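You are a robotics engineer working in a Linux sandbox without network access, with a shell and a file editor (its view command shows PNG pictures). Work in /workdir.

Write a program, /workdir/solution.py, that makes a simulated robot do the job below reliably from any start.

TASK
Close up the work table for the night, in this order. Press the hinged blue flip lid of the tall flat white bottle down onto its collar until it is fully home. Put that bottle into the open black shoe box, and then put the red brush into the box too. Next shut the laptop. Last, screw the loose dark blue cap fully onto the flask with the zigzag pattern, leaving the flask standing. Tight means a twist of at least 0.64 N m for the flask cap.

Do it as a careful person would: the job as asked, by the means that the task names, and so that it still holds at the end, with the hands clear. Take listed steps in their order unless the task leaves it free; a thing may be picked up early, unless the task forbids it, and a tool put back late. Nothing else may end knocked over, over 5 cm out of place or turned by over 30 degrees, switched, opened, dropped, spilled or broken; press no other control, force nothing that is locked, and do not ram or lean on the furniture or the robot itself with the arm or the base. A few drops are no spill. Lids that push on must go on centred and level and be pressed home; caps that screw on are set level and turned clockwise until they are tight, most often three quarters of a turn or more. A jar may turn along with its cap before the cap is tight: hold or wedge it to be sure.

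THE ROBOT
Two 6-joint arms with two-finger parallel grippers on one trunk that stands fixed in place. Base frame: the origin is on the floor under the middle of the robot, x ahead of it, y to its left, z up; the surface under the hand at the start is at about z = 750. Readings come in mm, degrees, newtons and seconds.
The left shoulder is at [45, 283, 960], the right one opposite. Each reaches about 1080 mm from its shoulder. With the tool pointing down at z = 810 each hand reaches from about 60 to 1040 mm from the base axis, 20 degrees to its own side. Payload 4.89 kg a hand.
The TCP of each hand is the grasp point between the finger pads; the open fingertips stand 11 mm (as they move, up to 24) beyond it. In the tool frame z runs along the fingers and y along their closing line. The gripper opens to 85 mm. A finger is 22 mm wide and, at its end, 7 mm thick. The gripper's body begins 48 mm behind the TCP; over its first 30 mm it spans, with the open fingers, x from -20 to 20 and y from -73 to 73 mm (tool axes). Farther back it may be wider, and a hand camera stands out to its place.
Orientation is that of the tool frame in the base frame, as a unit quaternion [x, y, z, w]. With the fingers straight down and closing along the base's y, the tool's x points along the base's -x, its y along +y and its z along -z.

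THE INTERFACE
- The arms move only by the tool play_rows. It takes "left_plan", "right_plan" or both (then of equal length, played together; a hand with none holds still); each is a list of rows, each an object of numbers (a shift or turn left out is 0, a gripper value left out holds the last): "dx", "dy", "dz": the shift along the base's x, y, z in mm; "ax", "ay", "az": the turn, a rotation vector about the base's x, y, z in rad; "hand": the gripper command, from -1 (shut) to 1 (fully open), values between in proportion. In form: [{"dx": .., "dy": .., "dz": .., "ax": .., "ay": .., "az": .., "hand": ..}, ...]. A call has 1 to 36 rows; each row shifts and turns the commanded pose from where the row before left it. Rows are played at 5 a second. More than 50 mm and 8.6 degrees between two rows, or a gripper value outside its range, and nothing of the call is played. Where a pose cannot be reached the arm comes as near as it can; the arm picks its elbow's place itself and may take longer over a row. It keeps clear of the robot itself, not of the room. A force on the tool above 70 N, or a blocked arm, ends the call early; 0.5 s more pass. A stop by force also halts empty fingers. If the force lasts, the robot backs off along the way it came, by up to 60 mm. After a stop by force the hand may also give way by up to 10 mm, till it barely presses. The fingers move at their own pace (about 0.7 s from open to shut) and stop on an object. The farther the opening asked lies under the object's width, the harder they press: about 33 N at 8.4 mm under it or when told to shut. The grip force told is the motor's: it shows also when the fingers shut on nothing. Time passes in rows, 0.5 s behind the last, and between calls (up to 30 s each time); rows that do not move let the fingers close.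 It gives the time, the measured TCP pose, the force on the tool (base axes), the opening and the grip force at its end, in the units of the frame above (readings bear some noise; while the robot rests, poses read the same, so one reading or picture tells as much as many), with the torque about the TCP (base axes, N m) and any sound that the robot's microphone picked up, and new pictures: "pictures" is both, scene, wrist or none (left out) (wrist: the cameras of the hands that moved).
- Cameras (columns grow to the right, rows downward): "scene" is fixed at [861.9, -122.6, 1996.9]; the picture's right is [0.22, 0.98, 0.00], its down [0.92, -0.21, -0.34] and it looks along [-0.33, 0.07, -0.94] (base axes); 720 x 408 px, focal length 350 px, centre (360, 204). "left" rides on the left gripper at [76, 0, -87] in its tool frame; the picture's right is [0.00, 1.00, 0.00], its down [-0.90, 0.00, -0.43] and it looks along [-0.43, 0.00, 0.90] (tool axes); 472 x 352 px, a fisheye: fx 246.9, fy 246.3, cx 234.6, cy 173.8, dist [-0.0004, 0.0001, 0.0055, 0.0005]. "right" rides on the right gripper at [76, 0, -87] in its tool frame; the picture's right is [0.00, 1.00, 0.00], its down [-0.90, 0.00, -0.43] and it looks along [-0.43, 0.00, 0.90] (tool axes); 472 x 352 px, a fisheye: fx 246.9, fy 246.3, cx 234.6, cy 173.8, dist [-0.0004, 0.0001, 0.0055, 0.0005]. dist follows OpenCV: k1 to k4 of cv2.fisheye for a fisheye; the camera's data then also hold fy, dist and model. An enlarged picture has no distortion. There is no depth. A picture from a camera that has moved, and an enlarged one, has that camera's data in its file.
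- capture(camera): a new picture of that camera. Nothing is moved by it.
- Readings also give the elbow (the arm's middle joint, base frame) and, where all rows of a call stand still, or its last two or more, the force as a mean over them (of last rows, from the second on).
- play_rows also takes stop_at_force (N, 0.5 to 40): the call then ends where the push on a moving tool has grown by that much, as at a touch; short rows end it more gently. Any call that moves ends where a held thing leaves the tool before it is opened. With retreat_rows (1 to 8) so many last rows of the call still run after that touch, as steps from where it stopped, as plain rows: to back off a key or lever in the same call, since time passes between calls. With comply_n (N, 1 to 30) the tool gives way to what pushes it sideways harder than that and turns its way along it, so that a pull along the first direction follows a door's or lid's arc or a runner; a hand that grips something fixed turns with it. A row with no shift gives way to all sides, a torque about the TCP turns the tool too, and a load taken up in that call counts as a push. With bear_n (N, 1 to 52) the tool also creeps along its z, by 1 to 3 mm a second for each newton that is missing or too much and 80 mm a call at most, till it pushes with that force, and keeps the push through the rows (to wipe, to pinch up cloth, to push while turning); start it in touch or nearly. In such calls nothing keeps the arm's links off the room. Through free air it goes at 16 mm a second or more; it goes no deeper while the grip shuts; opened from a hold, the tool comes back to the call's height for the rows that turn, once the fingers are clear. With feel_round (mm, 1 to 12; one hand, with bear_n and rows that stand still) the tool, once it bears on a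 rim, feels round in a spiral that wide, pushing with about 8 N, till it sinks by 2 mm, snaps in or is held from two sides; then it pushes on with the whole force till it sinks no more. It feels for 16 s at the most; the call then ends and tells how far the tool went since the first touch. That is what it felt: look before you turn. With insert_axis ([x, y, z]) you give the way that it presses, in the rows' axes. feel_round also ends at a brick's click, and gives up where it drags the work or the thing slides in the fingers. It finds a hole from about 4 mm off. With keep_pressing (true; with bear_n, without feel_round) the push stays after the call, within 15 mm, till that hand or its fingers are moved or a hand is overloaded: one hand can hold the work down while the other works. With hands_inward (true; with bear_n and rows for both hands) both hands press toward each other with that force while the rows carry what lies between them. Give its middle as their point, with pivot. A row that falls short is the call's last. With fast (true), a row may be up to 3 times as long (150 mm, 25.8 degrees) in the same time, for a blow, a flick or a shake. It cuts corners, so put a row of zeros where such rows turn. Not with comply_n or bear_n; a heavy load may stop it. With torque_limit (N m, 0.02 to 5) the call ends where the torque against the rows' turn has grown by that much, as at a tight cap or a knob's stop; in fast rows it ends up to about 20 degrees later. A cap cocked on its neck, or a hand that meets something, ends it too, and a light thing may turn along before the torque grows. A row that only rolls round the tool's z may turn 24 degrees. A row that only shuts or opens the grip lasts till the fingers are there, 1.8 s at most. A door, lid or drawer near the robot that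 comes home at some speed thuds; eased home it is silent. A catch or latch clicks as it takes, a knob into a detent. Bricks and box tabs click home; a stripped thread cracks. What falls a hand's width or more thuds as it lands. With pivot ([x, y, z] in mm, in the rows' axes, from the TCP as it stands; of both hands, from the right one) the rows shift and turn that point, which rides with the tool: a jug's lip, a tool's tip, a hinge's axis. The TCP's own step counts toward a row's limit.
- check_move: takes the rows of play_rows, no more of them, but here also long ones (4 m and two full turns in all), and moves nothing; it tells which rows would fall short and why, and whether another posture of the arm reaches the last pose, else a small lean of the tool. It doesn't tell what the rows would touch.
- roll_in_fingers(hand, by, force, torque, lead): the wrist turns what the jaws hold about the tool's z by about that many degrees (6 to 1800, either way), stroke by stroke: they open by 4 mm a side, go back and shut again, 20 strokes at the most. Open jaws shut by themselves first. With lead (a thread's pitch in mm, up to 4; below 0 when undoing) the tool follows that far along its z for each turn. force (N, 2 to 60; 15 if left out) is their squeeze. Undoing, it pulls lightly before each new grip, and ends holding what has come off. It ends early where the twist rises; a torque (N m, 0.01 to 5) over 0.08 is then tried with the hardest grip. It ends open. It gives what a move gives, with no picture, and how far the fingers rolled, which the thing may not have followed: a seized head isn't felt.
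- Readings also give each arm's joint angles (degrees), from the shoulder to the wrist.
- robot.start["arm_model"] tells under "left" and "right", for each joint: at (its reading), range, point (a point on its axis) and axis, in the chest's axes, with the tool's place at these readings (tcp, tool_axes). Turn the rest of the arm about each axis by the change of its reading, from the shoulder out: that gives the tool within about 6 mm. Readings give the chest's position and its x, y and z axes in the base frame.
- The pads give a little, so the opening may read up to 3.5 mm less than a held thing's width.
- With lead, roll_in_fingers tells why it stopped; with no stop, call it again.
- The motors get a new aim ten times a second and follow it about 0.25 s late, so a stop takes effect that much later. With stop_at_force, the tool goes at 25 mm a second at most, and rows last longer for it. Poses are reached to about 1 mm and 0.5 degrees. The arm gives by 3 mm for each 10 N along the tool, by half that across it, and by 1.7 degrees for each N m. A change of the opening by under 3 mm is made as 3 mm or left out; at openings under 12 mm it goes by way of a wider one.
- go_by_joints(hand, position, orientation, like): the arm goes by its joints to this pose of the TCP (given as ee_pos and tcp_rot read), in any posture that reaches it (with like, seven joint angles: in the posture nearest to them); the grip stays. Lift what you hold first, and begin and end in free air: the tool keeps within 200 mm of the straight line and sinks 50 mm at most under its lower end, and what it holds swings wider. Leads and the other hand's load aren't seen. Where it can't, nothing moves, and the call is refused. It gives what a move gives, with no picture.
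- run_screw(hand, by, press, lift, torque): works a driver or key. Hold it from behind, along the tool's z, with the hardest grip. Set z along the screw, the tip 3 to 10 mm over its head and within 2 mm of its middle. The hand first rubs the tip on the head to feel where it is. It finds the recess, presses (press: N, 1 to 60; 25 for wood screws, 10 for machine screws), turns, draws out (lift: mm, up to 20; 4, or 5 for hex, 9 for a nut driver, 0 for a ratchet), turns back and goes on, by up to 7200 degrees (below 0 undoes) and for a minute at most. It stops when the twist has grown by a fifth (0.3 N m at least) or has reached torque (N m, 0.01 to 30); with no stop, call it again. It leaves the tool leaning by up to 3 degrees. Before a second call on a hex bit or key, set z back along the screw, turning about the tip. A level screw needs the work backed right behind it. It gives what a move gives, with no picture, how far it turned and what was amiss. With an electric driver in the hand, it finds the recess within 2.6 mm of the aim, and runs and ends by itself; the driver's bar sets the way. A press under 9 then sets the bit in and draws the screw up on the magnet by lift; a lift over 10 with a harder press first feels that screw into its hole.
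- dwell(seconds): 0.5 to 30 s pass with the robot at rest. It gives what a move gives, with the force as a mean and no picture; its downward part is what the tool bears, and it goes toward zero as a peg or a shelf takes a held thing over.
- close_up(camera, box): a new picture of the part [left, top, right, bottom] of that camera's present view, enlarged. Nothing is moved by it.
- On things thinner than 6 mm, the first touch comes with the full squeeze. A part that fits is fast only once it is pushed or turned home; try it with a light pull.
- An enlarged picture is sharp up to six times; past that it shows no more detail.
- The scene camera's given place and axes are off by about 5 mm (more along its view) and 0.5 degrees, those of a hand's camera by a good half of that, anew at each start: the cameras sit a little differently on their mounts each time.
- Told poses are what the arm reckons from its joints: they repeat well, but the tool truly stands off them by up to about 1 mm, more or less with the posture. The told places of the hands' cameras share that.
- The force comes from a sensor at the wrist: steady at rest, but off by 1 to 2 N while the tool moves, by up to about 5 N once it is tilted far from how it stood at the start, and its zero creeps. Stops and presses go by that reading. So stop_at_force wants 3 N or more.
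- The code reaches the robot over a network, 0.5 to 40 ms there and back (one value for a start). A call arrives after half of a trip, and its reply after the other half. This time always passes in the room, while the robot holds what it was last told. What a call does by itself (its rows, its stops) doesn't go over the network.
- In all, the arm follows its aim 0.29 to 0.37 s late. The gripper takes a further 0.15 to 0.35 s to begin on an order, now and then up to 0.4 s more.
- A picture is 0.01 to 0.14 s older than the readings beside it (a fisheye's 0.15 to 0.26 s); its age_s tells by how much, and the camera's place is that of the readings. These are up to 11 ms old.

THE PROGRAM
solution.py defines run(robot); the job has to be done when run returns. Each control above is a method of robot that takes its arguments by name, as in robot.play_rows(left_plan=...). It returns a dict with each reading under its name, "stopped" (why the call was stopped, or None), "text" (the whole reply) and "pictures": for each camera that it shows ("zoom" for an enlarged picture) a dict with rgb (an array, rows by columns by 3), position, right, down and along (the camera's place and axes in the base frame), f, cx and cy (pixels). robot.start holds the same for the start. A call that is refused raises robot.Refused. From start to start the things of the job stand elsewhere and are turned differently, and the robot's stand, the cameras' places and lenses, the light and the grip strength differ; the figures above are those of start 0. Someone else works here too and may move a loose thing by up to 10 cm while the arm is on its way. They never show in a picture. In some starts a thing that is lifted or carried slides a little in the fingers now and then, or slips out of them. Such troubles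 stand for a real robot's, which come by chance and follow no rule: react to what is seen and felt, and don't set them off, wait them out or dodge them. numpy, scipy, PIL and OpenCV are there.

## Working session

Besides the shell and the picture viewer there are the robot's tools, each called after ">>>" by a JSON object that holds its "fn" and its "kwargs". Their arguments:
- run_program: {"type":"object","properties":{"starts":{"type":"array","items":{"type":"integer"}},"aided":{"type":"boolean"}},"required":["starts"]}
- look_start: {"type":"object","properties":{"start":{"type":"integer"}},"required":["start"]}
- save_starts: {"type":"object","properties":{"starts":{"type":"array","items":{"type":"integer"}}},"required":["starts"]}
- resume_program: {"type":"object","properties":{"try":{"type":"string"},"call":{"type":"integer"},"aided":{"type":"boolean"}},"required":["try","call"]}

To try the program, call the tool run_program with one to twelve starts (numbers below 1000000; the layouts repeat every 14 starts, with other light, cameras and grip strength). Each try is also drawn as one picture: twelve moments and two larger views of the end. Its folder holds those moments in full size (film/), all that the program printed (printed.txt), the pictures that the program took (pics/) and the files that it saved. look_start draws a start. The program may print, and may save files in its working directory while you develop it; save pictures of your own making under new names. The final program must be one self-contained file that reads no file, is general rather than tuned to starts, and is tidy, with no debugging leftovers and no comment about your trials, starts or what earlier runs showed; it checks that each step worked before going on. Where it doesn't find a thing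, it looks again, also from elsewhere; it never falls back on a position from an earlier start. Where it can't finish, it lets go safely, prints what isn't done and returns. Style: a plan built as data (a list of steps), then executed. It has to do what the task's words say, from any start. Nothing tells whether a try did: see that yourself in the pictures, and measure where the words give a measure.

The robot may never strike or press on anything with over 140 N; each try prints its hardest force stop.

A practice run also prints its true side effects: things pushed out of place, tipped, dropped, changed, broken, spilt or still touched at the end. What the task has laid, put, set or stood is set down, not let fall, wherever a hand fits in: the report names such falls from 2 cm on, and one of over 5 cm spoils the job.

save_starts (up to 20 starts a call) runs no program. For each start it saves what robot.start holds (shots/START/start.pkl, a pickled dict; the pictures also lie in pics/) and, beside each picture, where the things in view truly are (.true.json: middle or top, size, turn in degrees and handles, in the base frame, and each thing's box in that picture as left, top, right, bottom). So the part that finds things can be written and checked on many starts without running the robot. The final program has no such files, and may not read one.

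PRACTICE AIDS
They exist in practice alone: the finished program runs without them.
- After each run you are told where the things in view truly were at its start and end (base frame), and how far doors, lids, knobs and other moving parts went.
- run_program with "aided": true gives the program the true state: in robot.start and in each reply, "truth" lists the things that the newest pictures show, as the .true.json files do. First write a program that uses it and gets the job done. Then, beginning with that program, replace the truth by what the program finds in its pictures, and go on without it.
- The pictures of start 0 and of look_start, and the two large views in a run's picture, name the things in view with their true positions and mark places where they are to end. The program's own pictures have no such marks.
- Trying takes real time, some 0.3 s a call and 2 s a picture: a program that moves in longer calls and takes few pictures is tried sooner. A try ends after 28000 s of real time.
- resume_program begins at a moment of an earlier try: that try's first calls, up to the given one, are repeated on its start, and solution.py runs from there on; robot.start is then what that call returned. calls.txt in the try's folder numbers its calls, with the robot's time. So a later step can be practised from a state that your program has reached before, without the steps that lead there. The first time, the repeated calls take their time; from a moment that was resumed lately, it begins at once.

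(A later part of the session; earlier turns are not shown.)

```bash
cd /workdir; cat src/f_steps.py src/h_plan.py
```

```text
# --------------------------------------------------------------------------- picking up and setting down

def grip(bench, arm, thing, pose, eyes=None, sign=None):
    """From the standoff feel the way to a pose, looking at each stage whether the thing is still there, and shut the jaws on it."""
    start = arm.pose
    try:
        for distance in np.linspace(thing.standoff, 0, math.ceil(thing.standoff / 34) + 1)[1:]:
            bench.confirm(eyes or arm, sign or thing)
            if distance == 0 and thing is bench.fallen:  # the jaws hardly pass it, so their tips centre it first
                arm.squeeze()
                arm.open(thing.opening)
            if not arm.follow([backed(pose, distance)], 10, stop_at_force=4):
                arm.shunned.append(pose)
                raise Failed(f"the fingers met something on their way to the {thing.name}")
        bench.confirm(eyes or arm, sign or thing)
        if not thing.widths[0] <= arm.squeeze() <= thing.widths[1]:
            raise Failed(f"the jaws shut to {arm.opening:.0f} mm, not on the {thing.name}")
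    except Failed:
        arm.open(thing.opening)
        arm.follow([start], 15)
        raise


def lift(bench, arm, thing, grasp):
    """Lift the gripped thing clear."""
    pose = composed(thing.frame(), grasp)
    arm.holds(thing, grasp)
    way = [backed(pose, 10), backed(pose, thing.standoff)] if thing.backs_out and pose[1][2, 2] > -0.99 else [raised(pose, 10)]
    if arm.follow(way[:1], 5):
        arm.follow([*way[1:], clear_above(bench, arm, way[-1], thing.least_lift)], 20)
    still_held(arm)


def pick(bench, arm, thing, grasp):
    """Take the thing with a grasp given in its frame."""
    pose = composed(thing.frame(), grasp)
    arm.open(thing.opening)
    bench.go(arm, backed(pose, thing.standoff))
    grip(bench, arm, thing, pose)
    lift(bench, arm, thing, grasp)


def still_held(arm):
    if not arm.held.widths[0] <= arm.opening <= arm.held.widths[1]:
        thing = arm.held
        thing.move_to([*composed(arm.pose, inverse(arm.grasp))[0][:2], *thing.place[2:]])
        thing.lost = True
        arm.holds(None)
        raise Failed(f"the {thing.name} slipped out of the fingers")


def clear_above(bench, arm, pose, least=None):
    """The lowest pose straight above at which hand and load have the full margin to the known things."""
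    poses = [raised(pose, height) for height in range(least or arm.held.slide // 2 + 15, 260, 15)]
    gaps = [arm.room([each], bench.obstacles(), arm.opening, arm.load)[0] for each in poses]
    return poses[int(np.argmax(np.minimum(gaps, MARGIN + 5)))]


def carry(bench, arm, goal):
    """Take the held thing to a pose; it stays low over the bare table for as much of the way as it can."""
    def free(pose):
        over_table = (looked_up(bench.spare, placed(arm.load, pose)) > 25).all()
        return over_table and arm.room([pose], bench.obstacles(), arm.opening, arm.load, arm.other.body()).min() >= MARGIN

    start = arm.pose
    low = list(itertools.takewhile(free, arm.route(start, (at(goal[0], start[0][2]), goal[1]), 0, 0)))
    try:
        if start[0][2] < goal[0][2] and low and arm.reaches([start, *low]) and not arm.follow(low, 28):
            raise Failed(f"the {arm.name} arm was stopped on its way")
        bench.go(arm, goal, 28)
    finally:
        still_held(arm)


def set_down(bench, arm, place):
    """From above a place, lower the held thing until it stands, let go and draw back."""
    thing = arm.held
    pose = composed(thing.frame(place), arm.grasp)
    above = arm.pose
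    if above[0][2] > pose[0][2] + thing.slide:
        arm.follow([raised(pose, thing.slide)], 10, stop_at_force=4)
        still_held(arm)
    arm.touch(raised(pose, -12), 3, 4)
    still_held(arm)
    if arm.pose[0][2] > pose[0][2] + thing.slide + 15:
        arm.shunned.append(pose)
        arm.follow([above], 15)
        still_held(arm)
        raise Failed(f"the {thing.name} met something on its way down")
    arm.open(min(thing.widths[1] + 12, WIDEST))
    arm.holds(None)
    if place is not None:
        thing.put_at(place)
    arm.follow([backed(arm.pose, thing.standoff)], 15)


def rate_place(bench, arm, thing, grasp, place, other=None):
    pose = composed(thing.frame(place), grasp)
    load = placed(thing.balls(), inverse(grasp))
    if not arm.reaches([raised(pose, height) for height in range(0, 201, 40)]):
        return -math.inf
    opening = min(thing.widths[1] + 12, WIDEST)
    drawn_back = bench.rating(arm, [backed(pose, thing.standoff), raised(pose, 110)], opening, thing, other=other)
    return min(bench.rating(arm, [pose], opening, thing, load=load, other=other), drawn_back)


def free_places(bench, thing):
    """Places on the bare table with room all round, nearest first."""
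    points = sorted(grid(*WORK_AREA, CELL, TABLE)[::5, ::5][bench.spare[::5, ::5] > 30], key=lambda point: apart(point, thing.place))
    posts = np.vstack(bench.obstacles(thing))
    turns = [[thing.place[2] + turned] for turned in (0, -45, 45, -90, 90, -135, 135, 180)] if len(thing.place) > 2 else [[]]
    for point, direction in itertools.product(points, turns):
        place = (*point[:2], *direction)
        balls = placed(thing.balls(), thing.frame(place))
        roomy = (looked_up(bench.spare, balls) > 30) & (looked_up(bench.inland, balls) > 50) & (bench.box.beyond(balls, bench.box.home) > 50)
        if roomy.all() and gap_to_posts(balls, posts) >= 35:
            yield place


def rate_again(bench, arm, thing, place, other=None):
    """How easily a hand could take the thing from a place."""
    upright = [grasp for _, grasp in thing.grasps() if grasp[1][2, 2] < -0.99]
    return max((rate_place(bench, arm, thing, grasp, place, other) for grasp in upright[::max(len(upright) // 4, 1)]), default=0)


def lay_down(bench, arm, taker=None, other=None):
    """Put the held thing on a free place of the table where it is easy to take again, or else back where it came from."""
    thing, choices = arm.held, [(-1000, None)]
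    places = list(free_places(bench, thing))
    for place in places[::len(places) // 200 * 2 + 1]:
        again = rate_again(bench, taker or arm, thing, place, other)
        choices.append((rate_place(bench, arm, thing, arm.grasp, place) + max(again, 0) - 0.03 * apart(place, thing.place), place))
    place, = best(choices, f"lay the {thing.name} down")
    carry(bench, arm, clear_above(bench, arm, composed(thing.frame(place), arm.grasp)))
    set_down(bench, arm, place)


def rated_grasps(bench, thing):
    """(rating, arm, grasp) of the ways to take a thing, best first."""
    found = []
    for arm, (bonus, grasp) in itertools.product(bench.arms, thing.grasps()):
        pose = composed(thing.frame(), grasp)
        poses = [backed(pose, distance) for distance in (0, thing.standoff / 2, thing.standoff)]
        found.append((bonus + bench.rating(arm, poses, thing.opening, thing), arm, grasp))
    return sorted((each for each in found if each[0] > -math.inf), key=lambda each: -each[0])


def rated_berths(bench, arm, thing, grasp):
    """(rating, place) in the box; places far from the things that are still to be handled are preferred."""
    later = [other.place for other in (bench.brush, bench.flask) if other is not thing]
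    return [(rate_place(bench, arm, thing, grasp, berth) + 0.02 * min(apart(berth, place) - 400 for place in later)
             + 0.1 * (apart(berth, bench.box.place) - thing.off_middle), berth)
            for berth in thing.berths(bench.box)]


def ways_out(bench, thing):
    """(rating, shifts) of straight ways over the table that lead the thing to where a hand fits round it."""
    posts, (origin, axes) = np.vstack(bench.obstacles(thing)), thing.frame()
    hands = [placed(gripper_balls(thing.opening), grasp) for _, grasp in thing.grasps()[:4]]
    for turned, distance in itertools.product(range(-180, 180, 10), range(40, 200, 30)):
        shifts = np.linspace(0, distance, 7)[:, None] * heading(thing.place[2] + turned)
        gaps = [gap_to_posts(placed(thing.balls(), (origin + shift, axes)), posts) for shift in shifts]
        squeezed = max(min(gaps[0], 10) - min(gaps), 0)
        if squeezed < 15 and looked_up(bench.inland, thing.position + shifts).min() > 80:
            room = max(gap_to_posts(placed(hand, (origin + shifts[-1], axes)), posts) for hand in hands)
            yield min(gaps[-1], MARGIN) + room - 3 * squeezed - 0.1 * abs(turned) - 0.05 * distance, shifts


def draw_out(bench, thing):
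    """Press the shut fingertips on a lying thing and slide it over the table to where there is room to grip it."""
    choices = []
    for (rating, shifts), arm in itertools.product(sorted(ways_out(bench, thing), key=lambda way: way[0])[-3:], bench.arms):
        for (along, aside, height), yaw, lean in itertools.product(thing.top_spots, (90, -90, 0, 180), (0, -15, 15)):
            spot, rot = composed((at(thing.place, TABLE), turn(UP, thing.place[2])), ([along, aside, height], pointing(yaw, lean)))
            poses = [(spot + shift - rot @ [11 * np.sign(lean), 0, fingertip(0)], rot) for shift in shifts]
            bonus = rating - 0.2 * abs(lean) - 0.3 * abs(aside)
            choices.append((bonus + bench.rating(arm, [*poses, backed(poses[0], 70)], 0, thing), arm, poses))
    arm, poses = best(choices, f"slide the {thing.name} out")
    bench.go(arm, backed(poses[0], 120))
    arm.squeeze()
    try:
        if not arm.touch(backed(poses[0], -10), 4, 3) or arm.pose[0][2] > poses[0][0][2] + 8:
            arm.shunned.append(poses[0])
            raise Failed(f"the fingers did not come down on the {thing.name}")
        arm.shift(poses[-1][0] - poses[0][0], 5, bear_n=thing.press, stop_at_force=thing.press + 7)
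        thing.move_to(thing.place + at(arm.pose[0] - poses[0][0], 0))
    finally:
        arm.follow([backed(arm.pose, 120)], 15)


def ways_to_take(bench, thing):
    """Look at the thing and rate its grasps; where it lies too cramped for all of them, slide it out first."""
    for slides_left in (2, 1, 0):
        bench.refine_clutter(thing, bench.look_at(thing))
        grasps = rated_grasps(bench, thing)
        if not slides_left or not thing.top_spots or any(each[0] > CRAMPED for each in grasps):
            return grasps
        draw_out(bench, thing)


def put_in_box(bench, thing):
    """Put a thing into the box; first move it to a free place if no grasp suits both where it is and the box."""
    bench.look_at(bench.box)
    for last_chance in (False, False, True):
        grasps = ways_to_take(bench, thing)
        direct = [(rating + 3 * min(max(rated_berths(bench, arm, thing, grasp))[0] - ROOMY, 0), arm, grasp) for rating, arm, grasp in grasps[:16]]
        if last_chance or any(each[0] > grasps[0][0] - thing.patience for each in direct):
            break
        arm, grasp = best(grasps, f"take the {thing.name}")
        pick(bench, arm, thing, grasp)
        lay_down(bench, arm)
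    arm, grasp = best(direct, f"put the {thing.name} into the box")
    pick(bench, arm, thing, grasp)
    berth, = best(rated_berths(bench, arm, thing, grasp), f"put the {thing.name} into the box")
    carry(bench, arm, clear_above(bench, arm, composed(thing.frame(berth), grasp)))
    set_down(bench, arm, berth)


def is_in_box(bench, thing):
    bench.look_at(thing)
    return bench.box.beyond(placed(thing.balls(), thing.frame())).max() < 0


def slide_box(bench, place):
    """Pinch one of the box's walls and slide it to a place."""
    box, choices = bench.box, []
    frames = [(at(each, TABLE), turn(UP, each[2])) for each in np.linspace(box.place, place, 7)]
    for arm, (x, y), flip in itertools.product(bench.arms, ((0, 91), (0, -91), (151, 0), (-151, 0)), (0, 180)):
        poses = [composed(frame, (np.array([x, y, 112.0]), pointing(flip + 90 * bool(x)))) for frame in frames]
        choices.append((bench.rating(arm, [raised(poses[0], 80), *poses], 40, box), arm, poses))
    arm, poses = best(choices, "grip the box")
    bench.go(arm, raised(poses[0], 80))
    arm.open(40)
    try:
        if not arm.follow(poses[:1], 10, stop_at_force=4):
            raise Failed("the fingers met something on their way to the box's wall")
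        arm.squeeze()
        arm.follow(poses[1:], 5, stop_at_force=15)
        box.move_to(place)
    finally:
        arm.open(40)
        arm.shift(80 * UP, 15)


def undo_fall(bench):
    """Find the lost bottle, stand it up if it lies, and slide the box back if the bottle has pushed it."""
    bottle, fallen, box = bench.bottle, bench.fallen, bench.box
    box.home, fallen.place = box.place if box.home is None else box.home, None
    for shift in (0, 30, 60):
        missing = bench.survey([box, bottle, bench.brush, fallen], shift)
        if bottle not in missing or fallen not in missing:
            break
    else:
        raise Failed("the bottle cannot be found")
    if bottle in missing:
        bottle.place = None
        arm, grasp = best(ways_to_take(bench, fallen), "take the fallen bottle")
        pick(bench, arm, fallen, grasp)
        lay_down(bench, arm)
        if bottle.place is None:
            raise Failed("there is no room to stand the bottle up")
    fallen.place = None
    for _ in range(3):
        bench.look_at(box)
        turned = wrap(box.home[2] - box.place[2], 180)
        if apart(box.home, box.place) < 25 and abs(turned) < 12:
            break
        slide_box(bench, [*box.home[:2], box.place[2] + turned])
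    box.home, bottle.lost = None, False
    if not flip_lid_is_shut(bench):
        shut_flip_lid(bench)


# --------------------------------------------------------------------------- the two lids

def shut_flip_lid(bench):
    """Tip the lid over with the flat side of the shut fingers, then press it home."""
    bottle = bench.bottle
    bench.look_at(bottle)
    forward = heading(bottle.place[2])
    first = float(np.clip(bottle.place[3] + 10, 25, 90))
    points = [bottle.on_lid(bottle.place, angle, 32, 8) - 11 * forward + fingertip(0) * UP for angle in np.linspace(first, 18, 6)]
    points.insert(0, points[0] - 22 * forward - 5 * UP if first > 75 else points[0] + 12 * (UP - forward))
    choices = []
    for arm, (bonus, way) in itertools.product(bench.arms, ((5, 180), (0, 0))):
        poses = [(point, pointing(bottle.place[2] + way)) for point in [points[0] + 60 * UP, *points]]
        choices.append((bonus + bench.rating(arm, poses, 0, bottle), arm, poses))
    arm, poses = best(choices, "reach the flip lid")
    bench.go(arm, poses[0])
    bench.confirm(arm, bottle)
    arm.squeeze()
    try:
        if not arm.follow(poses[1:2], 10, stop_at_force=4):
            raise Failed("the fingers met something behind the flip lid")
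        bench.confirm(arm, bottle)
        arm.follow(poses[2:], 4)
        if arm.shift(-22 * UP, 2, stop_at_force=4):
            raise Failed("the fingers found no lid to press")
        arm.play([{"dx": 0.0}] * 8, bear_n=36)
        above = arm.pose[0][2] - fingertip(0) - (bottle.level + 10)
    finally:
        arm.follow([(at(arm.pose[0], poses[0][0][2]), arm.pose[1])], 15)
    print(f"  the flip lid was pressed down to {above:+.1f} mm from home")
    if abs(above) > 2.5:
        raise Failed("the flip lid did not go home")


def flip_lid_is_shut(bench):
    bench.look_at(bench.bottle)
    return bench.bottle.place[3] < Bottle.SHUT


def shut_laptop(bench):
    """Push the back of the lid along its arc with the shut fingers, and press it down at the end."""
    laptop = bench.laptop
    bench.look_at(laptop)

    def pose(angle, out, aside, last_lean):
        along, across, back = laptop.lid_axes(laptop.place, angle)
        lean = np.interp(angle, [0, 70], [last_lean, 0])
        rot = pointing(laptop.place[2], lean)
        edge = [-11 * math.tanh((angle - lean) / 10), 0, fingertip(0)]
        return laptop.position + out * along + aside * across + 6 * back - rot @ edge, rot

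    choices = []
    for arm, out, aside, last_lean in itertools.product(bench.arms, (190, 160), (0, -50, 50, -100, 100), (25, 40)):
        poses = [pose(angle, out, aside, last_lean) for angle in np.linspace(max(laptop.place[3], laptop.OPEN) + 16, 7, 13)]
        poses.insert(0, raised(poses[0], 85))
        choices.append((bench.rating(arm, poses, 0, laptop) - 0.03 * abs(aside) + 0.1 * out, arm, poses))
    arm, poses = best(choices, "reach the laptop's lid")
    bench.go(arm, poses[0])
    bench.confirm(arm, laptop, 18)
    arm.squeeze()
    try:
        if not arm.follow(poses[1:2], 10, stop_at_force=5) or not arm.follow(poses[2:], 10, stop_at_force=25):
            raise Failed("the hand met something while it pushed the laptop's lid")
        arm.shift(-45 * UP, 3, stop_at_force=10)
        above = placed(gripper_balls(0), arm.pose)[:, 2].min() - 7 - (TABLE + 24)
    finally:
        arm.shift(60 * UP, 15)
    print(f"  the laptop's lid was pressed down to {above:+.1f} mm from shut")
    laptop.place[3] = 0
    if not -3 < above < 6:
        raise Failed("the laptop's lid did not come down onto its base")


def laptop_is_shut(bench):
    bench.look_at(bench.laptop)
    return bench.laptop.place[3] < 12


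# --------------------------------------------------------------------------- the plan

def find_everything(bench):
    missing = bench.things
    for shift in (0, 30, 60):
        missing = missing and bench.survey(missing, shift)
    if missing:
        raise Failed("not found: " + ", ".join(thing.name for thing in missing))


def let_go(bench):
    """Empty the hands: the flask stays where it stands, anything else is laid down."""
    for arm in bench.arms:
        if arm.held is bench.flask:
            release_flask(arm)
    for arm in bench.arms:
        if arm.held is not None:
            lay_down(bench, arm)


def clear_hands(bench):
    for arm in sorted(bench.arms, key=lambda arm: -arm.pose[0][2]):
        bench.park(arm)


Step = collections.namedtuple("Step", "task act check")

PLAN = [
    Step("find the things on the table", find_everything, None),
    Step("press the bottle's flip lid home", shut_flip_lid, flip_lid_is_shut),
    Step("put the bottle into the box", lambda bench: put_in_box(bench, bench.bottle), lambda bench: is_in_box(bench, bench.bottle)),
    Step("put the brush into the box", lambda bench: put_in_box(bench, bench.brush), lambda bench: is_in_box(bench, bench.brush)),
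    Step("shut the laptop", shut_laptop, laptop_is_shut),
    Step("screw the cap onto the flask", screw_cap_on, cap_is_on),
    Step("take the hands clear", clear_hands, None),
]


def carry_out(bench, step):
    """Attempt a step until its check passes; True if it did."""
    for _ in range(ATTEMPTS):
        try:
            let_go(bench)
            if bench.bottle.lost and step is not PLAN[-1]:
                undo_fall(bench)
            step.act(bench)
            if step.check is None or step.check(bench):
                return True
            print("  the check shows that it is not done")
        except (Failed, bench.rig.robot.Refused) as trouble:
            print(f"  {trouble}")
    return False


def run(robot):
    bench = Bench(robot)
    for number, step in enumerate(PLAN):
        print(f"{number + 1}. {step.task}")
        if not carry_out(bench, step):
            carry_out(bench, PLAN[-1])
            print("Not done: " + "; ".join(each.task for each in PLAN[number:-1] or PLAN[-1:]))
            return
    print("Done.")
```

```bash
cd /workdir; cat src/g_cap.py src/dev.py; cat tmp/t57.py; cat tmp/resume.py tmp/x1_fall.py
```

```text
# --------------------------------------------------------------------------- the flask's cap

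def beside_mouth(arm, flask, turned):
    """A pose from which the camera looks down into the mouth."""
    yaw = arm.bearing(flask.position) + turned
    return flask.position + 70 * heading(yaw) + 70 * UP, pointing(yaw)


def stroke(arm, flask, height=25):
    """Poses on the cap through one clockwise stroke of the wrist."""
    return [(flask.position + height * UP, pointing(arm.bearing(flask.position) + turned)) for turned in range(100, -121, -20)]


def rated_holds(bench, holder):
    """(rating, holder, pose) of the ways to hold the flask from the side, out of the way of the hand that turns."""
    flask, turner = bench.flask, holder.other
    busy = stroke(turner, flask)[::2] + [beside_mouth(turner, flask, turned) for turned in range(-80, 101, 45)]
    turning = min(bench.rating(turner, [pose, raised(pose, 60)], WIDEST, flask, bench.cap) for pose in busy)
    if turning == -math.inf:
        return []
    swept = np.vstack([turner.balls(pose, WIDEST) for pose in busy])
    over_cap = np.array([[*bench.cap.place, TABLE + 400, 90]])
    found = []
    for yaw, lean in itertools.product(range(0, 360, 10), (68, 60)):
        pose = backed((at(flask.place, TABLE + 110), pointing(yaw, lean)), 3)
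        poses = [backed(pose, distance) for distance in np.linspace(0, flask.standoff, 4)]
        rating = bench.rating(holder, poses, WIDEST, flask, other=swept) + 0.3 * lean + turning
        if rating > -math.inf:
            rating += 0.3 * max(gap_to_posts(holder.balls(pose, WIDEST), over_cap), 0)
        found.append((rating - 0.03 * apart(turner.model.base, bench.cap.place), holder, pose))
    return found


def hold_flask(bench, holder, pose):
    """Grip the flask while the other hand's camera watches it from above."""
    flask, turner = bench.flask, holder.other
    bench.go(turner, beside_mouth(turner, flask, -80))
    holder.open(WIDEST)
    bench.travel(holder, backed(pose, flask.standoff))
    grip(bench, holder, flask, pose, turner, bench.cap if bench.cap.floor > TABLE else flask)
    holder.holds(flask)


def release_flask(holder):
    holder.open(WIDEST)
    holder.follow([backed(holder.pose, holder.held.standoff)], 15)
    holder.holds(None)


def measure_mouth(bench, arm):
    """Look into the flask from two opposite sides; its true middle lies between the two sightings."""
    flask, sightings = bench.flask, []
    for turned in (-80, 100):
        bench.go(arm, beside_mouth(arm, flask, turned))
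        sightings.append(flask.mouth(bench.close_up(arm, bench.picture(arm), flask.position, 55)))
        if sightings[-1] is None or apart(sightings[-1], flask.place) > 12:
            raise Failed("the flask's mouth cannot be seen clearly")
    flask.move_to(np.mean(sightings, axis=0)[:2])


def take_cap(bench, arm):
    """Grip the cap twice, a quarter turn apart, so that it lies centred between the fingers, and lift it."""
    cap, choices = bench.cap, []
    for (_, grasp), quarter in itertools.product(cap.grasps(), (90, -90)):
        poses = [composed(cap.frame(), (grasp[0], turn(UP, quarter * part) @ grasp[1])) for part in (1, 0.5, 0)]
        wrist = abs(wrap(azimuth(-poses[-1][1][:, 0]) - arm.bearing(cap.position) - 100))
        choices.append((bench.rating(arm, [backed(poses[0], cap.standoff), *poses], WIDEST, cap) - 0.03 * wrist, poses, grasp))
    poses, grasp = best(choices, "take the cap")
    bench.go(arm, backed(poses[0], cap.standoff))
    grip(bench, arm, cap, poses[0])
    arm.open(WIDEST)
    arm.follow(poses[1:])
    arm.squeeze()
    lift(bench, arm, cap, grasp)


def set_cap_on(bench, arm):
    """Lower the held cap onto the mouth."""
    flask = bench.flask
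    carry(bench, arm, stroke(arm, flask, 62)[0])
    arm.follow(stroke(arm, flask, 48)[:1], 7)
    still_held(arm)
    arm.settle(stroke(arm, flask, 48)[0], 0.3)
    touched = arm.touch(stroke(arm, flask, 12)[0], 2, 5)
    still_held(arm)
    print("   touched", touched, (arm.pose[0] - flask.position).round(1), arm.read("force"))
    if not touched:
        raise Failed("the cap did not come down on the flask")
    arm.holds(None)
    bench.cap.rest_on(flask.place, flask.level)


def wind(arm, cap, degrees, rows, **options):
    """Turn the gripped cap clockwise and count how far; True if nothing stopped the hand."""
    before = arm.pose[1][:, 0]
    free = arm.play([{"az": -math.radians(degrees / rows)}] * rows, **options)
    cap.turned += degrees / 2 + wrap(-angle_about(UP, before, arm.pose[1][:, 0]) - degrees / 2)
    print("   wind", round(cap.turned), (arm.pose[0] - at(cap.place, cap.floor)).round(1), arm.read("force"), arm.read("moment"))
    return free


def regrip(bench, arm):
    """Open the jaws, swing the wrist back to the beginning of a stroke and grip the cap again."""
    poses = stroke(arm, bench.flask)
    arm.open(WIDEST)
    arm.follow(poses[int(np.argmax([np.trace(pose[1].T @ arm.pose[1]) for pose in poses]))::-1])
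    zero = arm.twist()
    if not bench.cap.widths[0] <= arm.squeeze() <= bench.cap.widths[1]:
        raise Failed(f"the jaws shut to {arm.opening:.0f} mm, not on the cap")
    return zero


def tighten(arm, cap, zero, twist, degrees):
    """Turn the cap slowly by some degrees at most; True if it resisted with that twist."""
    wind(arm, cap, degrees, 30, torque_limit=max(twist - (arm.twist() - zero), 0.1))
    return "torque" in (arm.rig.state["stopped"] or "")


def turn_cap(bench, arm):
    """Run the cap down stroke by stroke until it resists, then tighten it; returns the highest twist that it met."""
    cap, met = bench.cap, 0.0
    for _ in range(5):
        free = wind(arm, cap, 220, 36, bear_n=6, torque_limit=SEATED)
        zero = regrip(bench, arm)
        if not free:
            met = SEATED
            if any(tighten(arm, cap, zero, TIGHT, 18) for _ in range(3)):
                return SNUG if tighten(arm, cap, zero, SNUG, 10) else TIGHT
        if cap.turned > 600 and not met:
            break
    return met


def take_cap_off(bench, arm):
    """Turn a badly seated cap back and lift it off, unless it holds fast."""
    cap = bench.cap
    arm.open(WIDEST)
    arm.follow(stroke(arm, bench.flask))
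    arm.squeeze()
    wind(arm, cap, -220, 36)
    if arm.shift(40 * UP, 4, stop_at_force=8):
        cap.rest_on(cap.place, TABLE)
        arm.holds(cap, (21.5 * UP, arm.pose[1]))


def screw_cap_on(bench):
    """One hand holds the flask; the other sets the cap on and turns it tight."""
    flask, cap = bench.flask, bench.cap
    bench.refine_clutter(cap, bench.look_at(cap))
    on_flask = cap.floor > TABLE
    if on_flask:
        flask.move_to(cap.place)
    else:
        bench.refine_clutter(flask, bench.look_at(flask))
    holder, pose = best([hold for arm in bench.arms for hold in rated_holds(bench, arm)], "hold the flask and turn the cap")
    arm, holding = holder.other, holder.balls(pose, WIDEST)
    if not on_flask and rate_again(bench, arm, cap, cap.place, holding) < 30:
        mover, grasp = best(rated_grasps(bench, cap), "take the cap")
        pick(bench, mover, cap, grasp)
        lay_down(bench, mover, arm, holding)
        bench.look_at(cap)
    hold_flask(bench, holder, pose)
    if on_flask:
        bench.go(arm, stroke(arm, flask, 25 + cap.standoff)[0])
        grip(bench, arm, cap, stroke(arm, flask)[0])
    else:
        measure_mouth(bench, arm)
        take_cap(bench, arm)
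        set_cap_on(bench, arm)
    try:
        twist = turn_cap(bench, arm)
        if not twist or cap.turned < 200:
            take_cap_off(bench, arm)
            raise Failed("the cap did not run onto its thread")
    finally:
        if arm.held is None:
            arm.open(WIDEST)
            arm.shift(60 * UP, 15)
    release_flask(holder)
    if twist < TIGHT:
        raise Failed("the cap is not tight")
    print(f"  the cap met a twist of {twist} N m after {cap.turned:.0f} degrees")


def cap_is_on(bench):
    bench.look_at(bench.cap)
    return bench.cap.floor > TABLE and apart(bench.cap.place, bench.flask.place) < 15


# ---- dev only
import pickle as _pk, time as _tm
_T = {}; _LOG = []; _N = [0]; _F = open('dev.txt', 'w'); _print = print
def _log(*a): _print(*a, file=_F, flush=True)
def print(*a):
    _log(*a)
    if not str(a[0]).startswith('   '): _print(*a)
def _truth(name):
    T = _T; P = lambda n: np.array(T[n]['centre'], float)
    try:
        if name == 'bottle': return np.array([*P('cream cleaner')[:2], T['cream cleaner']['yaw'] - 90, T['cream cleaner flip lid']['now']])
        if name == 'fallen bottle': return np.array([*P('cream cleaner')[:2] - 2.5 * unit(P('cream cleaner flip lid') - P('cream cleaner'))[:2], azimuth(P('cream cleaner flip lid') - P('cream cleaner'))])
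        if name == 'box': return np.array([*P('shoe box')[:2], T['shoe box']['yaw']])
        if name == 'brush': return np.array([*P('red sole brush')[:2], T['red sole brush']['yaw'] + 90])
        if name == 'laptop': return np.array([*T['laptop lid']['pivot'][:2], azimuth(np.cross(UP, T['laptop lid']['axis'])), T['laptop lid']['now']])
        if name == 'flask': return P('zigzag-patterned flask')[:2]
        if name == 'cap': return P('flask cap')[:2]
    except KeyError: return None
_WATCH = ('cream cleaner', 'shoe box', 'red sole brush', 'zigzag-patterned flask', 'flask cap', 'pump collar', 'steel bowl')
_call = Rig.call
def _logged(self, name, **a):
    r = _call(self, name, **a); _N[0] += 1
    for t in r.get('truth', []):
        o = _T.get(t['name'])
        if o and t['name'] in _WATCH and t['name'] not in [dict({'fallen bottle': 'cream cleaner'}, box='shoe box', bottle='cream cleaner', brush='red sole brush', cap='flask cap').get(x.held.name) for x in self.arms if x.held] and (np.abs(np.subtract(o['centre'], t['centre'])).max() > 1.5 or abs(o.get('tilt', 0) - t.get('tilt', 0)) > 1 or abs(wrap(o['yaw'] - t['yaw'])) > 2):
            print(f"      [truth {_N[0]}] {t['name']} {o['centre']} -> {t['centre']} yaw {o['yaw']}->{t['yaw']} tilt {t.get('tilt')}")
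        _T[t['name']] = t
    for arm in self.arms:
        if arm.held is not None and name == 'play_rows' and arm.name + '_plan' in a:
            t = _T[dict({'fallen bottle': 'cream cleaner'}, box='shoe box', bottle='cream cleaner', brush='red sole brush', cap='flask cap', flask='zigzag-patterned flask')[arm.held.name]] if _T else dict(centre=arm.pose[0])
            print(f"      [hold {_N[0]} t={r['time']}] {arm.held.name} tcp {arm.pose[0].round(0)} w {arm.opening} g {arm.read('gripper_force')} F {arm.read('force')} M {arm.read('moment')} in hand {(arm.pose[1].T @ (t['centre'] - arm.pose[0])).round(0)} tilt {t.get('tilt')}")
    heard = [x for x in r['text'].split('\n') if x.startswith('heard')]
    if r.get('stopped') or heard: print(f"      [call {_N[0]} t={r.get('time')}] {str(r.get('stopped'))[:110]} {heard or ''}")
    if r.get('pictures'):
        _LOG.append((_N[0], name, a, r['pictures'], {k: v for k, v in self.state.items() if k not in ('pictures', 'truth')}, dict(_T), [(x.camera_shift, x.load) for x in self.arms]))
    return r
Rig.call = _logged
_follow = Arm.follow
def _followed(self, poses, *a, **k):
    ok = _follow(self, poses, *a, **k)
    if not ok and not self.rig.state['stopped']: print(f"      [short {_N[0]}] {self.name} by {(self.pose[0] - poses[-1][0]).round(0)} F {self.read('force')} {self.rig.state['text'][:200]!r}")
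    return ok
Arm.follow = _followed
_find = Thing.find
def _found(self, views, *a, **k):
    ok = _find(self, views, *a, **k); t = _truth(self.name); e = ''
    if ok and t is not None:
        e = self.place[:len(t)] - t
        if len(e) > 2: e[2] = wrap(e[2], 180 if self.name == 'box' else 360)
        e = f'err {e.round(1)}'
    print(f"    [find {_N[0]}] {self.name} {len(views)}v {ok} q{self.quality:.2f} {None if self.place is None else self.place.round(0)} {e}")
    return ok
Thing.find = _found
_still = Thing.still_there
def _stilled(self, view, *a):
    ok = _still(self, view, *a)
    if not ok or self.quality < 0.4: print(f"    [still {_N[0]}] {self.name} {ok} q{self.quality:.2f}")
    return ok
Thing.still_there = _stilled
_best = best
def best(choices, what):
    choices = list(choices); c = max(choices, key=lambda e: e[0], default=(-math.inf,))
    print(f"    [best] {what}: {c[0]:.0f} of {sum(e[0] > -math.inf for e in choices)}/{len(choices)}", [e.name for e in c if isinstance(e, Arm)], [round(math.degrees(math.asin(e[1][2, 0]))) for e in c if isinstance(e, tuple) and np.shape(e[1]) == (3, 3)])
    return _best(choices, what)
_run = run
def run(robot):
    np.set_printoptions(suppress=True, linewidth=200)
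    for t in robot.start.get('truth', []): _T[t['name']] = t
    t0 = _tm.process_time()
    try: _run(robot)
    finally:
        _log('cpu', round(_tm.process_time() - t0)); _pk.dump(_LOG, open('log.pkl', 'wb'))
exec(open('tmp/t55.py').read().split('def gaps')[0])
g=lambda a,p:L.gap_to_itself(a.balls(p,85),p)
G,B=[],[]
for name,poses,text in out:
    a=A[name]
    if 'every row' in text: G+=[g(a,p) for p in poses]; continue
    k=int(re.search(r'\(row (\d+)',text).group(1))
    if 'other arm' not in text: B.append(g(a,poses[k-1]))
print(np.sort(B)[::-1][:5],np.percentile(G,[1,3,10,50]))
# poses really used in earlier runs
import glob
for run in sorted(glob.glob('runs/021_start*')):
    log,_=logv.load(run); m=[]
    for n,name,args,pics,st,T,ex in log:
        b.rig.state.update(st); m.append(min((round(g(a,a.pose)),n,a.name[0]) for a in b.arms))
    print(run,sorted(m)[:3])

# ---- dev: resume harness
import sys as _sys; _sys.path.insert(0, '/workdir')
import tr as _tr
_run2 = run
def run(robot):
    st = dict(_tr.start(0)); pics = st['pictures']; first = Rig.__init__
    st0 = dict(st); st.update(robot.start); st['pictures'] = pics
    def init(self, r):
        class R: start = st0
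        first(self, R); self.robot = r; self.state.update({k: v for k, v in st.items() if k != 'pictures'})
        for a in self.arms:
            a.model = Kinematics(st0['arm_model'][a.name], np.array(st['chest position']))
    Rig.__init__ = init
    for t in _tr_truth(robot): _T[t['name']] = t
    PLAN[1:] = STEPS
    _run2(robot)
def _tr_truth(robot): return robot.start.get('truth', [])

def _f(bench):
    bench.survey([t for t in bench.things if t is not bench.bottle])
    bench.bottle.place = np.array([*bench.arms[0].pose[0][:2], 0, 0]); bench.bottle.lost = True
    bench.box.place = np.array(BOX0, float)
ATTEMPTS = 3
PLAN[0] = Step('f', _f, None)
STEPS = [PLAN[2], PLAN[-1]]
BOX0=[505,381,146]
```

```bash
cd /workdir; cat src/d_things.py
```

```text
# --------------------------------------------------------------------------- the things of the job

def block(origin, axes, *spans):
    """Corners of a block that spans (from, to) along each of three directions."""
    return origin + np.array(list(itertools.product(*spans)), float) @ np.array(axes)


def row_of_posts(start, end, radius):
    """Posts from one top point to another."""
    count = int(apart(start, end) / radius) + 2
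    return np.column_stack([np.linspace(start, end, count), np.full(count, radius)])


class Thing:
    """A thing with a model; `place` holds x, y and whatever else the model needs."""

    name = ""
    colours = {}  # the model's colours with their weights; it is spotted by a level patch of the first
    level, patch, round_patch = TABLE, (0, 0), False
    extent, steps, tries = 0, (), 2  # radius of the model; first steps of a fit, and how many guesses it follows up
    enough = 0.4
    distance, standoff = 0, 85  # from where it is best looked at, and from where the hand feels its way to it

    def __init__(self):
        self.place, self.lost = None, False

    @property
    def position(self):
        return at(self.place, self.level)

    def guesses(self, x, y, yaw):
        """Places to start a fit from, given where the coloured patch lies."""
        return [(x, y)]

    def pieces(self, place, eye):
        """The coloured convex pieces that show the thing from a viewpoint."""
        raise NotImplementedError

    def middle(self, place):
        return at(place, self.level)

    def vantages(self, bearing):
        """Per side from which it may be looked at: (yaw, lean, further distance) of the camera, in order of preference."""
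        slants = (0, 0), (0, 80), (-12, 80), (20, 0), (20, 80), (35, 80)
        return [[(bearing + turned, *slant) for slant in slants] for turned in range(-120, 121, 30)]

    def posts(self):
        """The thing as an obstacle."""
        raise NotImplementedError

    def template(self, yaw, cell):
        """Weights that favour the colour inside the patch and not round it."""
        length, width = self.patch
        rim = 0.15 * width + 8
        reach = math.ceil((math.hypot(length, width) / 2 + rim) / cell)
        offsets = grid((-reach, -reach), (reach + 1, reach + 1), 1, 0) * cell
        along, across = np.abs(offsets @ heading(yaw)), np.abs(offsets @ heading(yaw + 90))
        beyond = np.hypot(along, across) - length / 2 if self.round_patch else np.maximum(along - length / 2, across - width / 2)
        inside, outside = beyond < -1, (beyond > 3) & (beyond < rim)
        return (inside / inside.sum() - 0.8 * outside / outside.sum()).astype(np.float32)

    def spots(self, views, low, high, region, count=3):
        """The likeliest (score, x, y, yaw) of the coloured patch, from all views laid over each other at its height."""
        cell = min(8.0, self.patch[1] / 10)
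        margin = self.patch[0]
        points = grid(np.subtract(low, margin), np.add(high, margin), cell, self.level)
        total, weight = np.zeros(points.shape[:2], np.float32), np.full(points.shape[:2], 0.05, np.float32)
        for view in views:
            trust = view.sample(view.seen, points) * view.steepness(points) ** 4
            total += trust * view.sample(view.share(next(iter(self.colours))), points)
            weight += trust
        yaws = [0] if self.round_patch else range(0, 180, 6)
        scores = np.array([cv2.filter2D(total / weight, -1, self.template(yaw, cell)) for yaw in yaws])
        inside = region(points) if region else ((points[..., :2] >= low) & (points[..., :2] <= high)).all(axis=2)
        best = np.where(inside, scores.max(axis=0), 0)
        found = []
        while len(found) < count and best.max() > 0.25:
            index = np.unravel_index(best.argmax(), best.shape)
            found.append((best.max(), *points[index][:2], yaws[scores[(slice(None), *index)].argmax()]))
            best[np.linalg.norm(points - points[index], axis=2) < self.patch[1]] = 0
        return found

    def fit(self, views, guesses):
        """The best place near some guesses, with how well it matches (up to 1)."""
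        middle = np.mean([self.middle(guess) for guess in guesses], axis=0)
        facing = [view for view in views if view.sample(view.seen, ring(middle, self.extent / 3)).mean() > 0.3]
        nearest = sorted(facing or views, key=lambda view: apart(view.origin, middle) + 0.3 * view.origin[2])
        windows = [Window(view, middle, self.extent) for view in nearest[:8]]

        def score(place):
            """Colours that the table has too can only count against a place."""
            votes, visible, _ = sum(self.match(window, place) for window in windows).T
            return (votes - visible * [colour in (pale, not_black) for colour in self.colours]) @ list(self.colours.values())

        def quality(totals):
            telling = [(votes, visible, whole) for (votes, visible, whole), colour in zip(totals, self.colours) if colour is not inky]
            return min((votes / max(visible, 0.6 * whole) for votes, visible, whole in telling if whole > 0.08 * totals[0][2]), default=0.0)

        starts = sorted(guesses, key=score)[-self.tries:]
        place = max((climb(score, start, self.steps) for start in starts), key=score)
        matches = sorted((self.match(window, place) for window in windows), key=quality)
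        return place, quality(sum(matches[(len(matches) - 1) // 2:]))  # other things may hide it in some of the views

    def match(self, window, place):
        return window.match(self.pieces(place, window.view.origin), list(self.colours))

    def find(self, views, region=None):
        """Update the place from the views, within a region or else near the last place; True if it was seen."""
        low, high = WORK_AREA if region else (self.place[:2] - 170, self.place[:2] + 170)
        fits = [(score, *self.fit(views, self.guesses(*spot))) for score, *spot in self.spots(views, low, high, region)]
        _, place, self.quality = max(fits, key=lambda fit: fit[0] * fit[2], default=(0, None, 0.0))
        if self.quality >= self.enough:
            self.move_to(place)
        return self.quality >= self.enough

    def move_to(self, place):
        self.place = np.array(place, float)

    def shown_by(self, view):
        """Whether the view would show most of the thing, past the robot's own parts."""
        _, visible, whole = self.match(Window(view, self.middle(self.place), self.extent), self.place)[0]
        return visible > 0.6 * whole

    def still_there(self, view, tolerance=11.0):
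        place, self.quality = self.fit([view], [self.place])
        moved, sight = at(place[:2] - self.place[:2], 0), self.position - view.origin
        doubt = 1 - np.clip(1.5 * view.steepness(self.position), 0.25, 1)  # a flat view tells little of the distance
        moved -= doubt * unit(at(sight, 0)) * (moved @ unit(at(sight, 0)))
        return self.quality >= 0.5 * self.enough and np.linalg.norm(moved) < tolerance


class Portable(Thing):
    """A thing that a hand carries. Its frame stands on the table, turned with it."""

    opening, widths = WIDEST, (0, 0)  # of the jaws before the grip, and least and most in it
    floor, backs_out = TABLE, False  # whether it is lifted along the fingers rather than straight up
    patience, off_middle = 8, 40  # the rating given up to save a second carry; its usual place in the box
    top_spots, press = (), 0  # where (along, aside, height) and how hard fingertips may press to slide it over the table
    slide, least_lift = 20, 12  # how far it can slide down in the fingers and still be held; how far it is lifted at first

    def frame(self, place=None):
        place = self.place if place is None else place
        return at(place, self.floor), turn(UP, place[2] if len(place) > 2 else 0)

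    def put_at(self, place):
        self.place = np.array([*place, *self.place[len(place):]])

    def grasps(self):
        """Poses of the hand in the thing's frame, each with a bonus."""
        raise NotImplementedError

    def balls(self):
        """The thing's bulk in its frame."""
        raise NotImplementedError

    def posts(self):
        balls = placed(self.balls(), self.frame())
        return balls + np.outer(balls[:, 3], [0, 0, 1, 0])


class Bottle(Portable):
    """Place: x, y, the direction in which the lid shuts, the lid's angle."""

    name, colours = "bottle", {blue: 1}
    level, patch, round_patch = TABLE + 205, (40, 40), True
    extent, steps, distance = 65, (4, 4, 15, 20), 200
    opening, widths, standoff, slide = WIDEST, (30, 52), 115, 56
    patience, off_middle = 35, 106
    SHUT = 40  # pictures do not tell smaller angles from a shut lid
    BODY = [(0, y, z, 23) for y in (-18, 0, 18) for z in (15, 55, 95, 135)] + [(0, 0, 165, 25), (0, 0, 198, 21)]

    def guesses(self, x, y, yaw):
        return [(x, y, facing, lid) for facing in range(0, 360, 20) for lid in (110, 50)] + [(x, y, 0, 0)]

    def on_lid(self, place, angle, out, above):
        """A point of the lid at an angle: `out` from the hinge along it and `above` its inner face."""
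        forward, lifted = heading(place[2]), turn(heading(place[2] - 90), angle)
        return at(place, self.level + 2) - 19.6 * forward + lifted @ (out * forward + above * UP)

    def pieces(self, place, eye):
        collar = np.vstack([ring(at(place, z), 19.6) for z in (self.level - 12.5, self.level)])
        angle = max(place[3], 0)
        along = unit(self.on_lid(place, angle, 1, 0) - self.on_lid(place, angle, 0, 0))
        lid = np.vstack([ring(self.on_lid(place, angle, 19.6, above), 19.6, along, heading(place[2] + 90)) for above in (-1.5, 8)])
        return [(collar, blue), (lid, blue)]

    def move_to(self, place):
        shut = place[3] < self.SHUT and self.place is not None  # a shut lid does not show which way the bottle faces
        super().move_to([*place[:2], self.place[2], 0] if shut else place)

    def grasps(self):
        """Across the flat faces: best slantwise on the body, where a slide does no harm, else from above."""
        found = [(-30, (180 * UP, pointing(yaw))) for yaw in (90, -90)]
        for yaw, lean in itertools.product((90, -90), (45, 58, -45, -58)):
            found.append((-0.15 * abs(lean) + 7 - 3 * (lean > 0), (136 * UP - math.copysign(6, lean) * heading(yaw), pointing(yaw, lean))))
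        return found

    def balls(self):
        lid = self.on_lid(np.zeros(3), max(self.place[3], 0), 20, -10) - TABLE * UP
        return np.array([*self.BODY, (*lid, 24)])

    def berths(self, box):
        """Places in the box: across either end."""
        return [(*(box.position + along * heading(box.place[2]))[:2], box.place[2] + way) for along in (-112, -100, 100, 112) for way in (0, 180)]


class FallenBottle(Portable):
    """The bottle on one of its flat faces; it is set down upright. Place: x and y of its middle, the direction of its lid."""

    name, colours = "fallen bottle", {blue: 1, milky: 1}
    level, patch, round_patch = TABLE + 30, (36, 36), True
    extent, steps, distance = 215, (4, 4, 3), 280
    enough = 0.25
    widths, slide, least_lift = (70, 83), 40, 115
    top_spots, press = [(-15, 0, 46), (-50, 0, 46), (20, 0, 46)], 13

    def __init__(self, upright):
        super().__init__()
        self.upright = upright

    def guesses(self, x, y, yaw):
        return [(*(np.array([x, y, 0]) - 101 * heading(way))[:2], way) for way in range(0, 360, 10)]

    def lying(self, place):
        return at(place, TABLE + 23) - 100 * heading(place[2]), turn(UP, place[2]) @ turn([0, 1, 0], 90)

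    def frame(self, place=None):
        return self.lying(self.place) if place is None else super().frame(place)

    def put_at(self, place):
        self.place, self.upright.place = None, np.array([*place, 0])

    def pieces(self, place, eye):
        body = np.vstack([ring(np.array([0, y, z]), 22) for y in (-17, 17) for z in (2, 138)] + [ring(191 * UP, 17.5)])
        collar = np.vstack([ring(z * UP, 17.5) for z in (194, 212)])
        origin, axes = self.lying(place)
        pieces = [(origin + body[body[:, 0] < 3] @ axes.T, milky), (origin + collar @ axes.T, blue)]
        return pieces if (eye - origin) @ axes[:, 2] > 192 else pieces[::-1]

    def grasps(self):
        """Across the whole width by the middle of its weight, slantwise so that the hand can also hold it upright."""
        return [(-0.1 * lean, (np.array([1.5, 0, 98]), rot)) for lean in (55, 68) for rot in (pointing(0, lean), pointing(180, -lean))]

    def balls(self):
        return np.array(Bottle.BODY, float)


class Box(Thing):
    """Place: x, y, the direction of its length."""

    name, colours = "box", {brown: 1}
    level, patch = TABLE + 116, (305, 185)
    extent, steps, distance = 230, (6, 6, 3), 380
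    home = None  # its place before a fall of the bottle, until it is back there

    def guesses(self, x, y, yaw):
        return [(x, y, yaw)]

    def pieces(self, place, eye):
        axes = heading(place[2]), heading(place[2] + 90), UP
        return [(block(at(place, self.level), axes, (-152, 152), (-92, 92), (0,)), brown)]

    def posts(self):
        axes = heading(self.place[2]), heading(self.place[2] + 90), UP
        corners = block(self.position, axes, (-157, 157), (-97, 97), (0,))[[0, 1, 3, 2, 0]]
        return np.vstack([row_of_posts(a, b, 5) for a, b in zip(corners, corners[1:])])

    def beyond(self, points, place=None):
        """How far points lie outside the box's walls, seen from above."""
        place = self.place if place is None else place
        offsets = np.abs((points[..., :2] - place[:2]) @ turn(UP, place[2])[:2, :2])
        return (offsets - np.array(self.patch) / 2).max(axis=-1)


class Brush(Portable):
    """Place: x and y of the middle of its length, the direction of its head."""

    name, colours = "brush", {red: 1, dark: 0.7}
    level, patch = TABLE + 38, (80, 36)
    extent, steps, distance = 120, (4, 4, 4), 340
    opening, widths, standoff, backs_out = 54, (30, 44), 100, True
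    top_spots, press = list(itertools.product((45, 80), (0, -8, 8), (39,))), 5

    def guesses(self, x, y, yaw):
        return [(*(np.array([x, y, 0]) - 54 * heading(way))[:2], way) for way in (yaw, yaw + 180)]

    def pieces(self, place, eye):
        origin, axes = at(place, TABLE), (heading(place[2]), heading(place[2] + 90), UP)
        handle = np.vstack([block(origin, axes, (-4,), (-9, 9), (22, 32)), block(origin, axes, (-55,), (-8, 8), (10, 20))])
        return [(handle, dark), (block(origin, axes, (-3, 22), (-10, 10), (26, 34)), red),
                (block(origin, axes, (20, 95), (-17.5, 17.5), (27, 37)), red)]

    def grasps(self):
        found = []
        for along, lean, yaw in itertools.product((45, 65, 84), (0, 13, 22, 31), (0, 180)):
            bonus = -0.1 * lean - 0.08 * (along - 45)
            found.append((bonus, (np.array([along, 0, 36.0]), turn([0, 1, 0], lean) @ pointing(yaw))))
        return found

    def balls(self):
        head = [(x, 0, 21, 19) for x in (35, 56, 77)]
        return np.array(head + [(x, 0, 30 + 0.22 * x, 11) for x in range(-86, 20, 20)], float)

    def berths(self, box):
        """Places in the box: along its length."""
        return [(*(box.position + along * heading(box.place[2]))[:2], box.place[2] + way)
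                for along in (-47, -39, -30, -15, 15, 30, 39, 47) for way in (0, 180)]


class Laptop(Thing):
    """Place: x and y of the middle of its hinge, the direction in which the lid shuts, the lid's angle."""

    name, colours = "laptop", {dark: 1, pale: 0.3}
    level, patch = TABLE + 16, (312, 217)
    extent, steps, tries, distance = 300, (8, 8, 3, 8), 6, 450
    OPEN = 112

    def guesses(self, x, y, yaw):
        ways = [way for way in (yaw - 90, yaw + 90) if self.place is None or abs(wrap(way - self.place[2])) < 90]
        return [(*(np.array([x, y, 0]) - 108 * heading(way))[:2], way, lid) for way in ways for lid in (110, 55, 0)]

    def middle(self, place):
        return at(place, self.level + 40) + 60 * heading(place[2])

    def vantages(self, bearing):
        """From behind, where an open lid shows its dark back; the lit screen looks too much like the table."""
        return [[(self.place[2] + turned, *slant) for slant in ((32, 60), (24, 60), (40, 0))] for turned in range(-45, 46, 15)]

    def lid_axes(self, place, angle):
        """Directions along the lid, along the hinge and out of the lid's back."""
        lifted = turn(heading(place[2] - 90), angle)
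        return lifted @ heading(place[2]), heading(place[2] + 90), lifted @ UP

    def pieces(self, place, eye):
        hinge, lid = at(place, self.level), self.lid_axes(place, max(place[3], 0))
        screen = [(block(hinge, lid, (25, 205), (-147, 147), (0,)), pale)] if (eye - hinge) @ lid[2] < -40 else []
        return [(block(hinge, self.lid_axes(place, 0), (-4, 213), (-155, 155), (-12, -2)), dark),
                (block(hinge, lid, (0, 215), (-155, 155), (0, 4)), dark)] + screen

    def posts(self):
        rows = []
        for angle, out in itertools.product((0, self.place[3]), range(10, 215, 28)):
            along, across, _ = self.lid_axes(self.place, max(angle, 0))
            rows.append(row_of_posts(*(self.position + 10 * UP + out * along + side * across for side in (-148, 148)), 14))
        return np.vstack(rows)


class Flask(Thing):
    """Place: x, y."""

    name, colours = "flask", {black: 1, not_black: 0.3}
    level, patch, round_patch = TABLE + 200, (58, 58), True
    extent, steps, distance, standoff = 90, (4, 4), 260, 130
    enough = 0.5
    opening, widths = WIDEST, (68, 78)
    MOUTH = 30.9

    def pieces(self, place, eye):
        body = np.vstack([ring(at(place, self.level - 90), 35), ring(at(place, self.level), 41)])
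        return [(body, not_black), (ring(at(place, self.level), 29.5), black)]

    def posts(self):
        return np.array([[*self.position, 38]])

    def mouth(self, view):
        """The middle of the mouth, from the inner edge of its bright rim in one enlarged view; None if unclear."""
        centre, radii = self.position, np.arange(20, 41, 0.1)
        spokes = ring(np.zeros(3), 1, count=90)
        for _ in range(2):
            grey = view.sample(view.grey, centre + spokes[:, None] * radii[:, None])
            rise = ndimage.gaussian_filter1d(np.log(grey + 0.25), 3, axis=1, order=1)
            peaks = (rise == ndimage.maximum_filter1d(rise, 15, axis=1)) & (rise > 0.5 * rise.max(axis=1, keepdims=True))
            edge = centre + spokes * radii[peaks.argmax(axis=1), None]
            circle = optimize.least_squares(lambda c, edge=edge: np.hypot(*(edge[:, :2] - c[:2]).T) - c[2],
                                            [*centre[:2], self.MOUTH], loss="cauchy", f_scale=0.3)
            centre = at(circle.x, self.level)
        if (np.abs(circle.fun) < 0.5).mean() < 0.6 or abs(circle.x[2] - self.MOUTH) > 2.5:
            return None
        return view.origin + (centre - view.origin) * self.MOUTH / circle.x[2]


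class Cap(Portable):
    """Place: x, y."""

    name, colours = "cap", {navy: 1, inky: 0.5}
    level, patch, round_patch = TABLE + 23, (66, 66), True
    extent, steps, distance = 60, (4, 4), 260
    opening, widths = WIDEST, (60, 70)
    turned = 0.0  # degrees by which it has been screwed on

    def pieces(self, place, eye):
        bottom, top = (ring(at(place, z), 32.5) for z in (self.floor + 1, self.level - 1))
        return [(np.vstack([bottom, top]), inky), (top, navy)]

    def rest_on(self, place, floor):
        self.place, self.floor, self.level, self.turned = np.array(place[:2]), floor, floor + 23, 0.0

    def grasps(self):
        return [(0, (21.5 * UP, pointing(yaw))) for yaw in range(0, 360, 30)]

    def balls(self):
        return np.column_stack([ring(11.5 * UP, 22, count=8), np.full(8, 12)])
```

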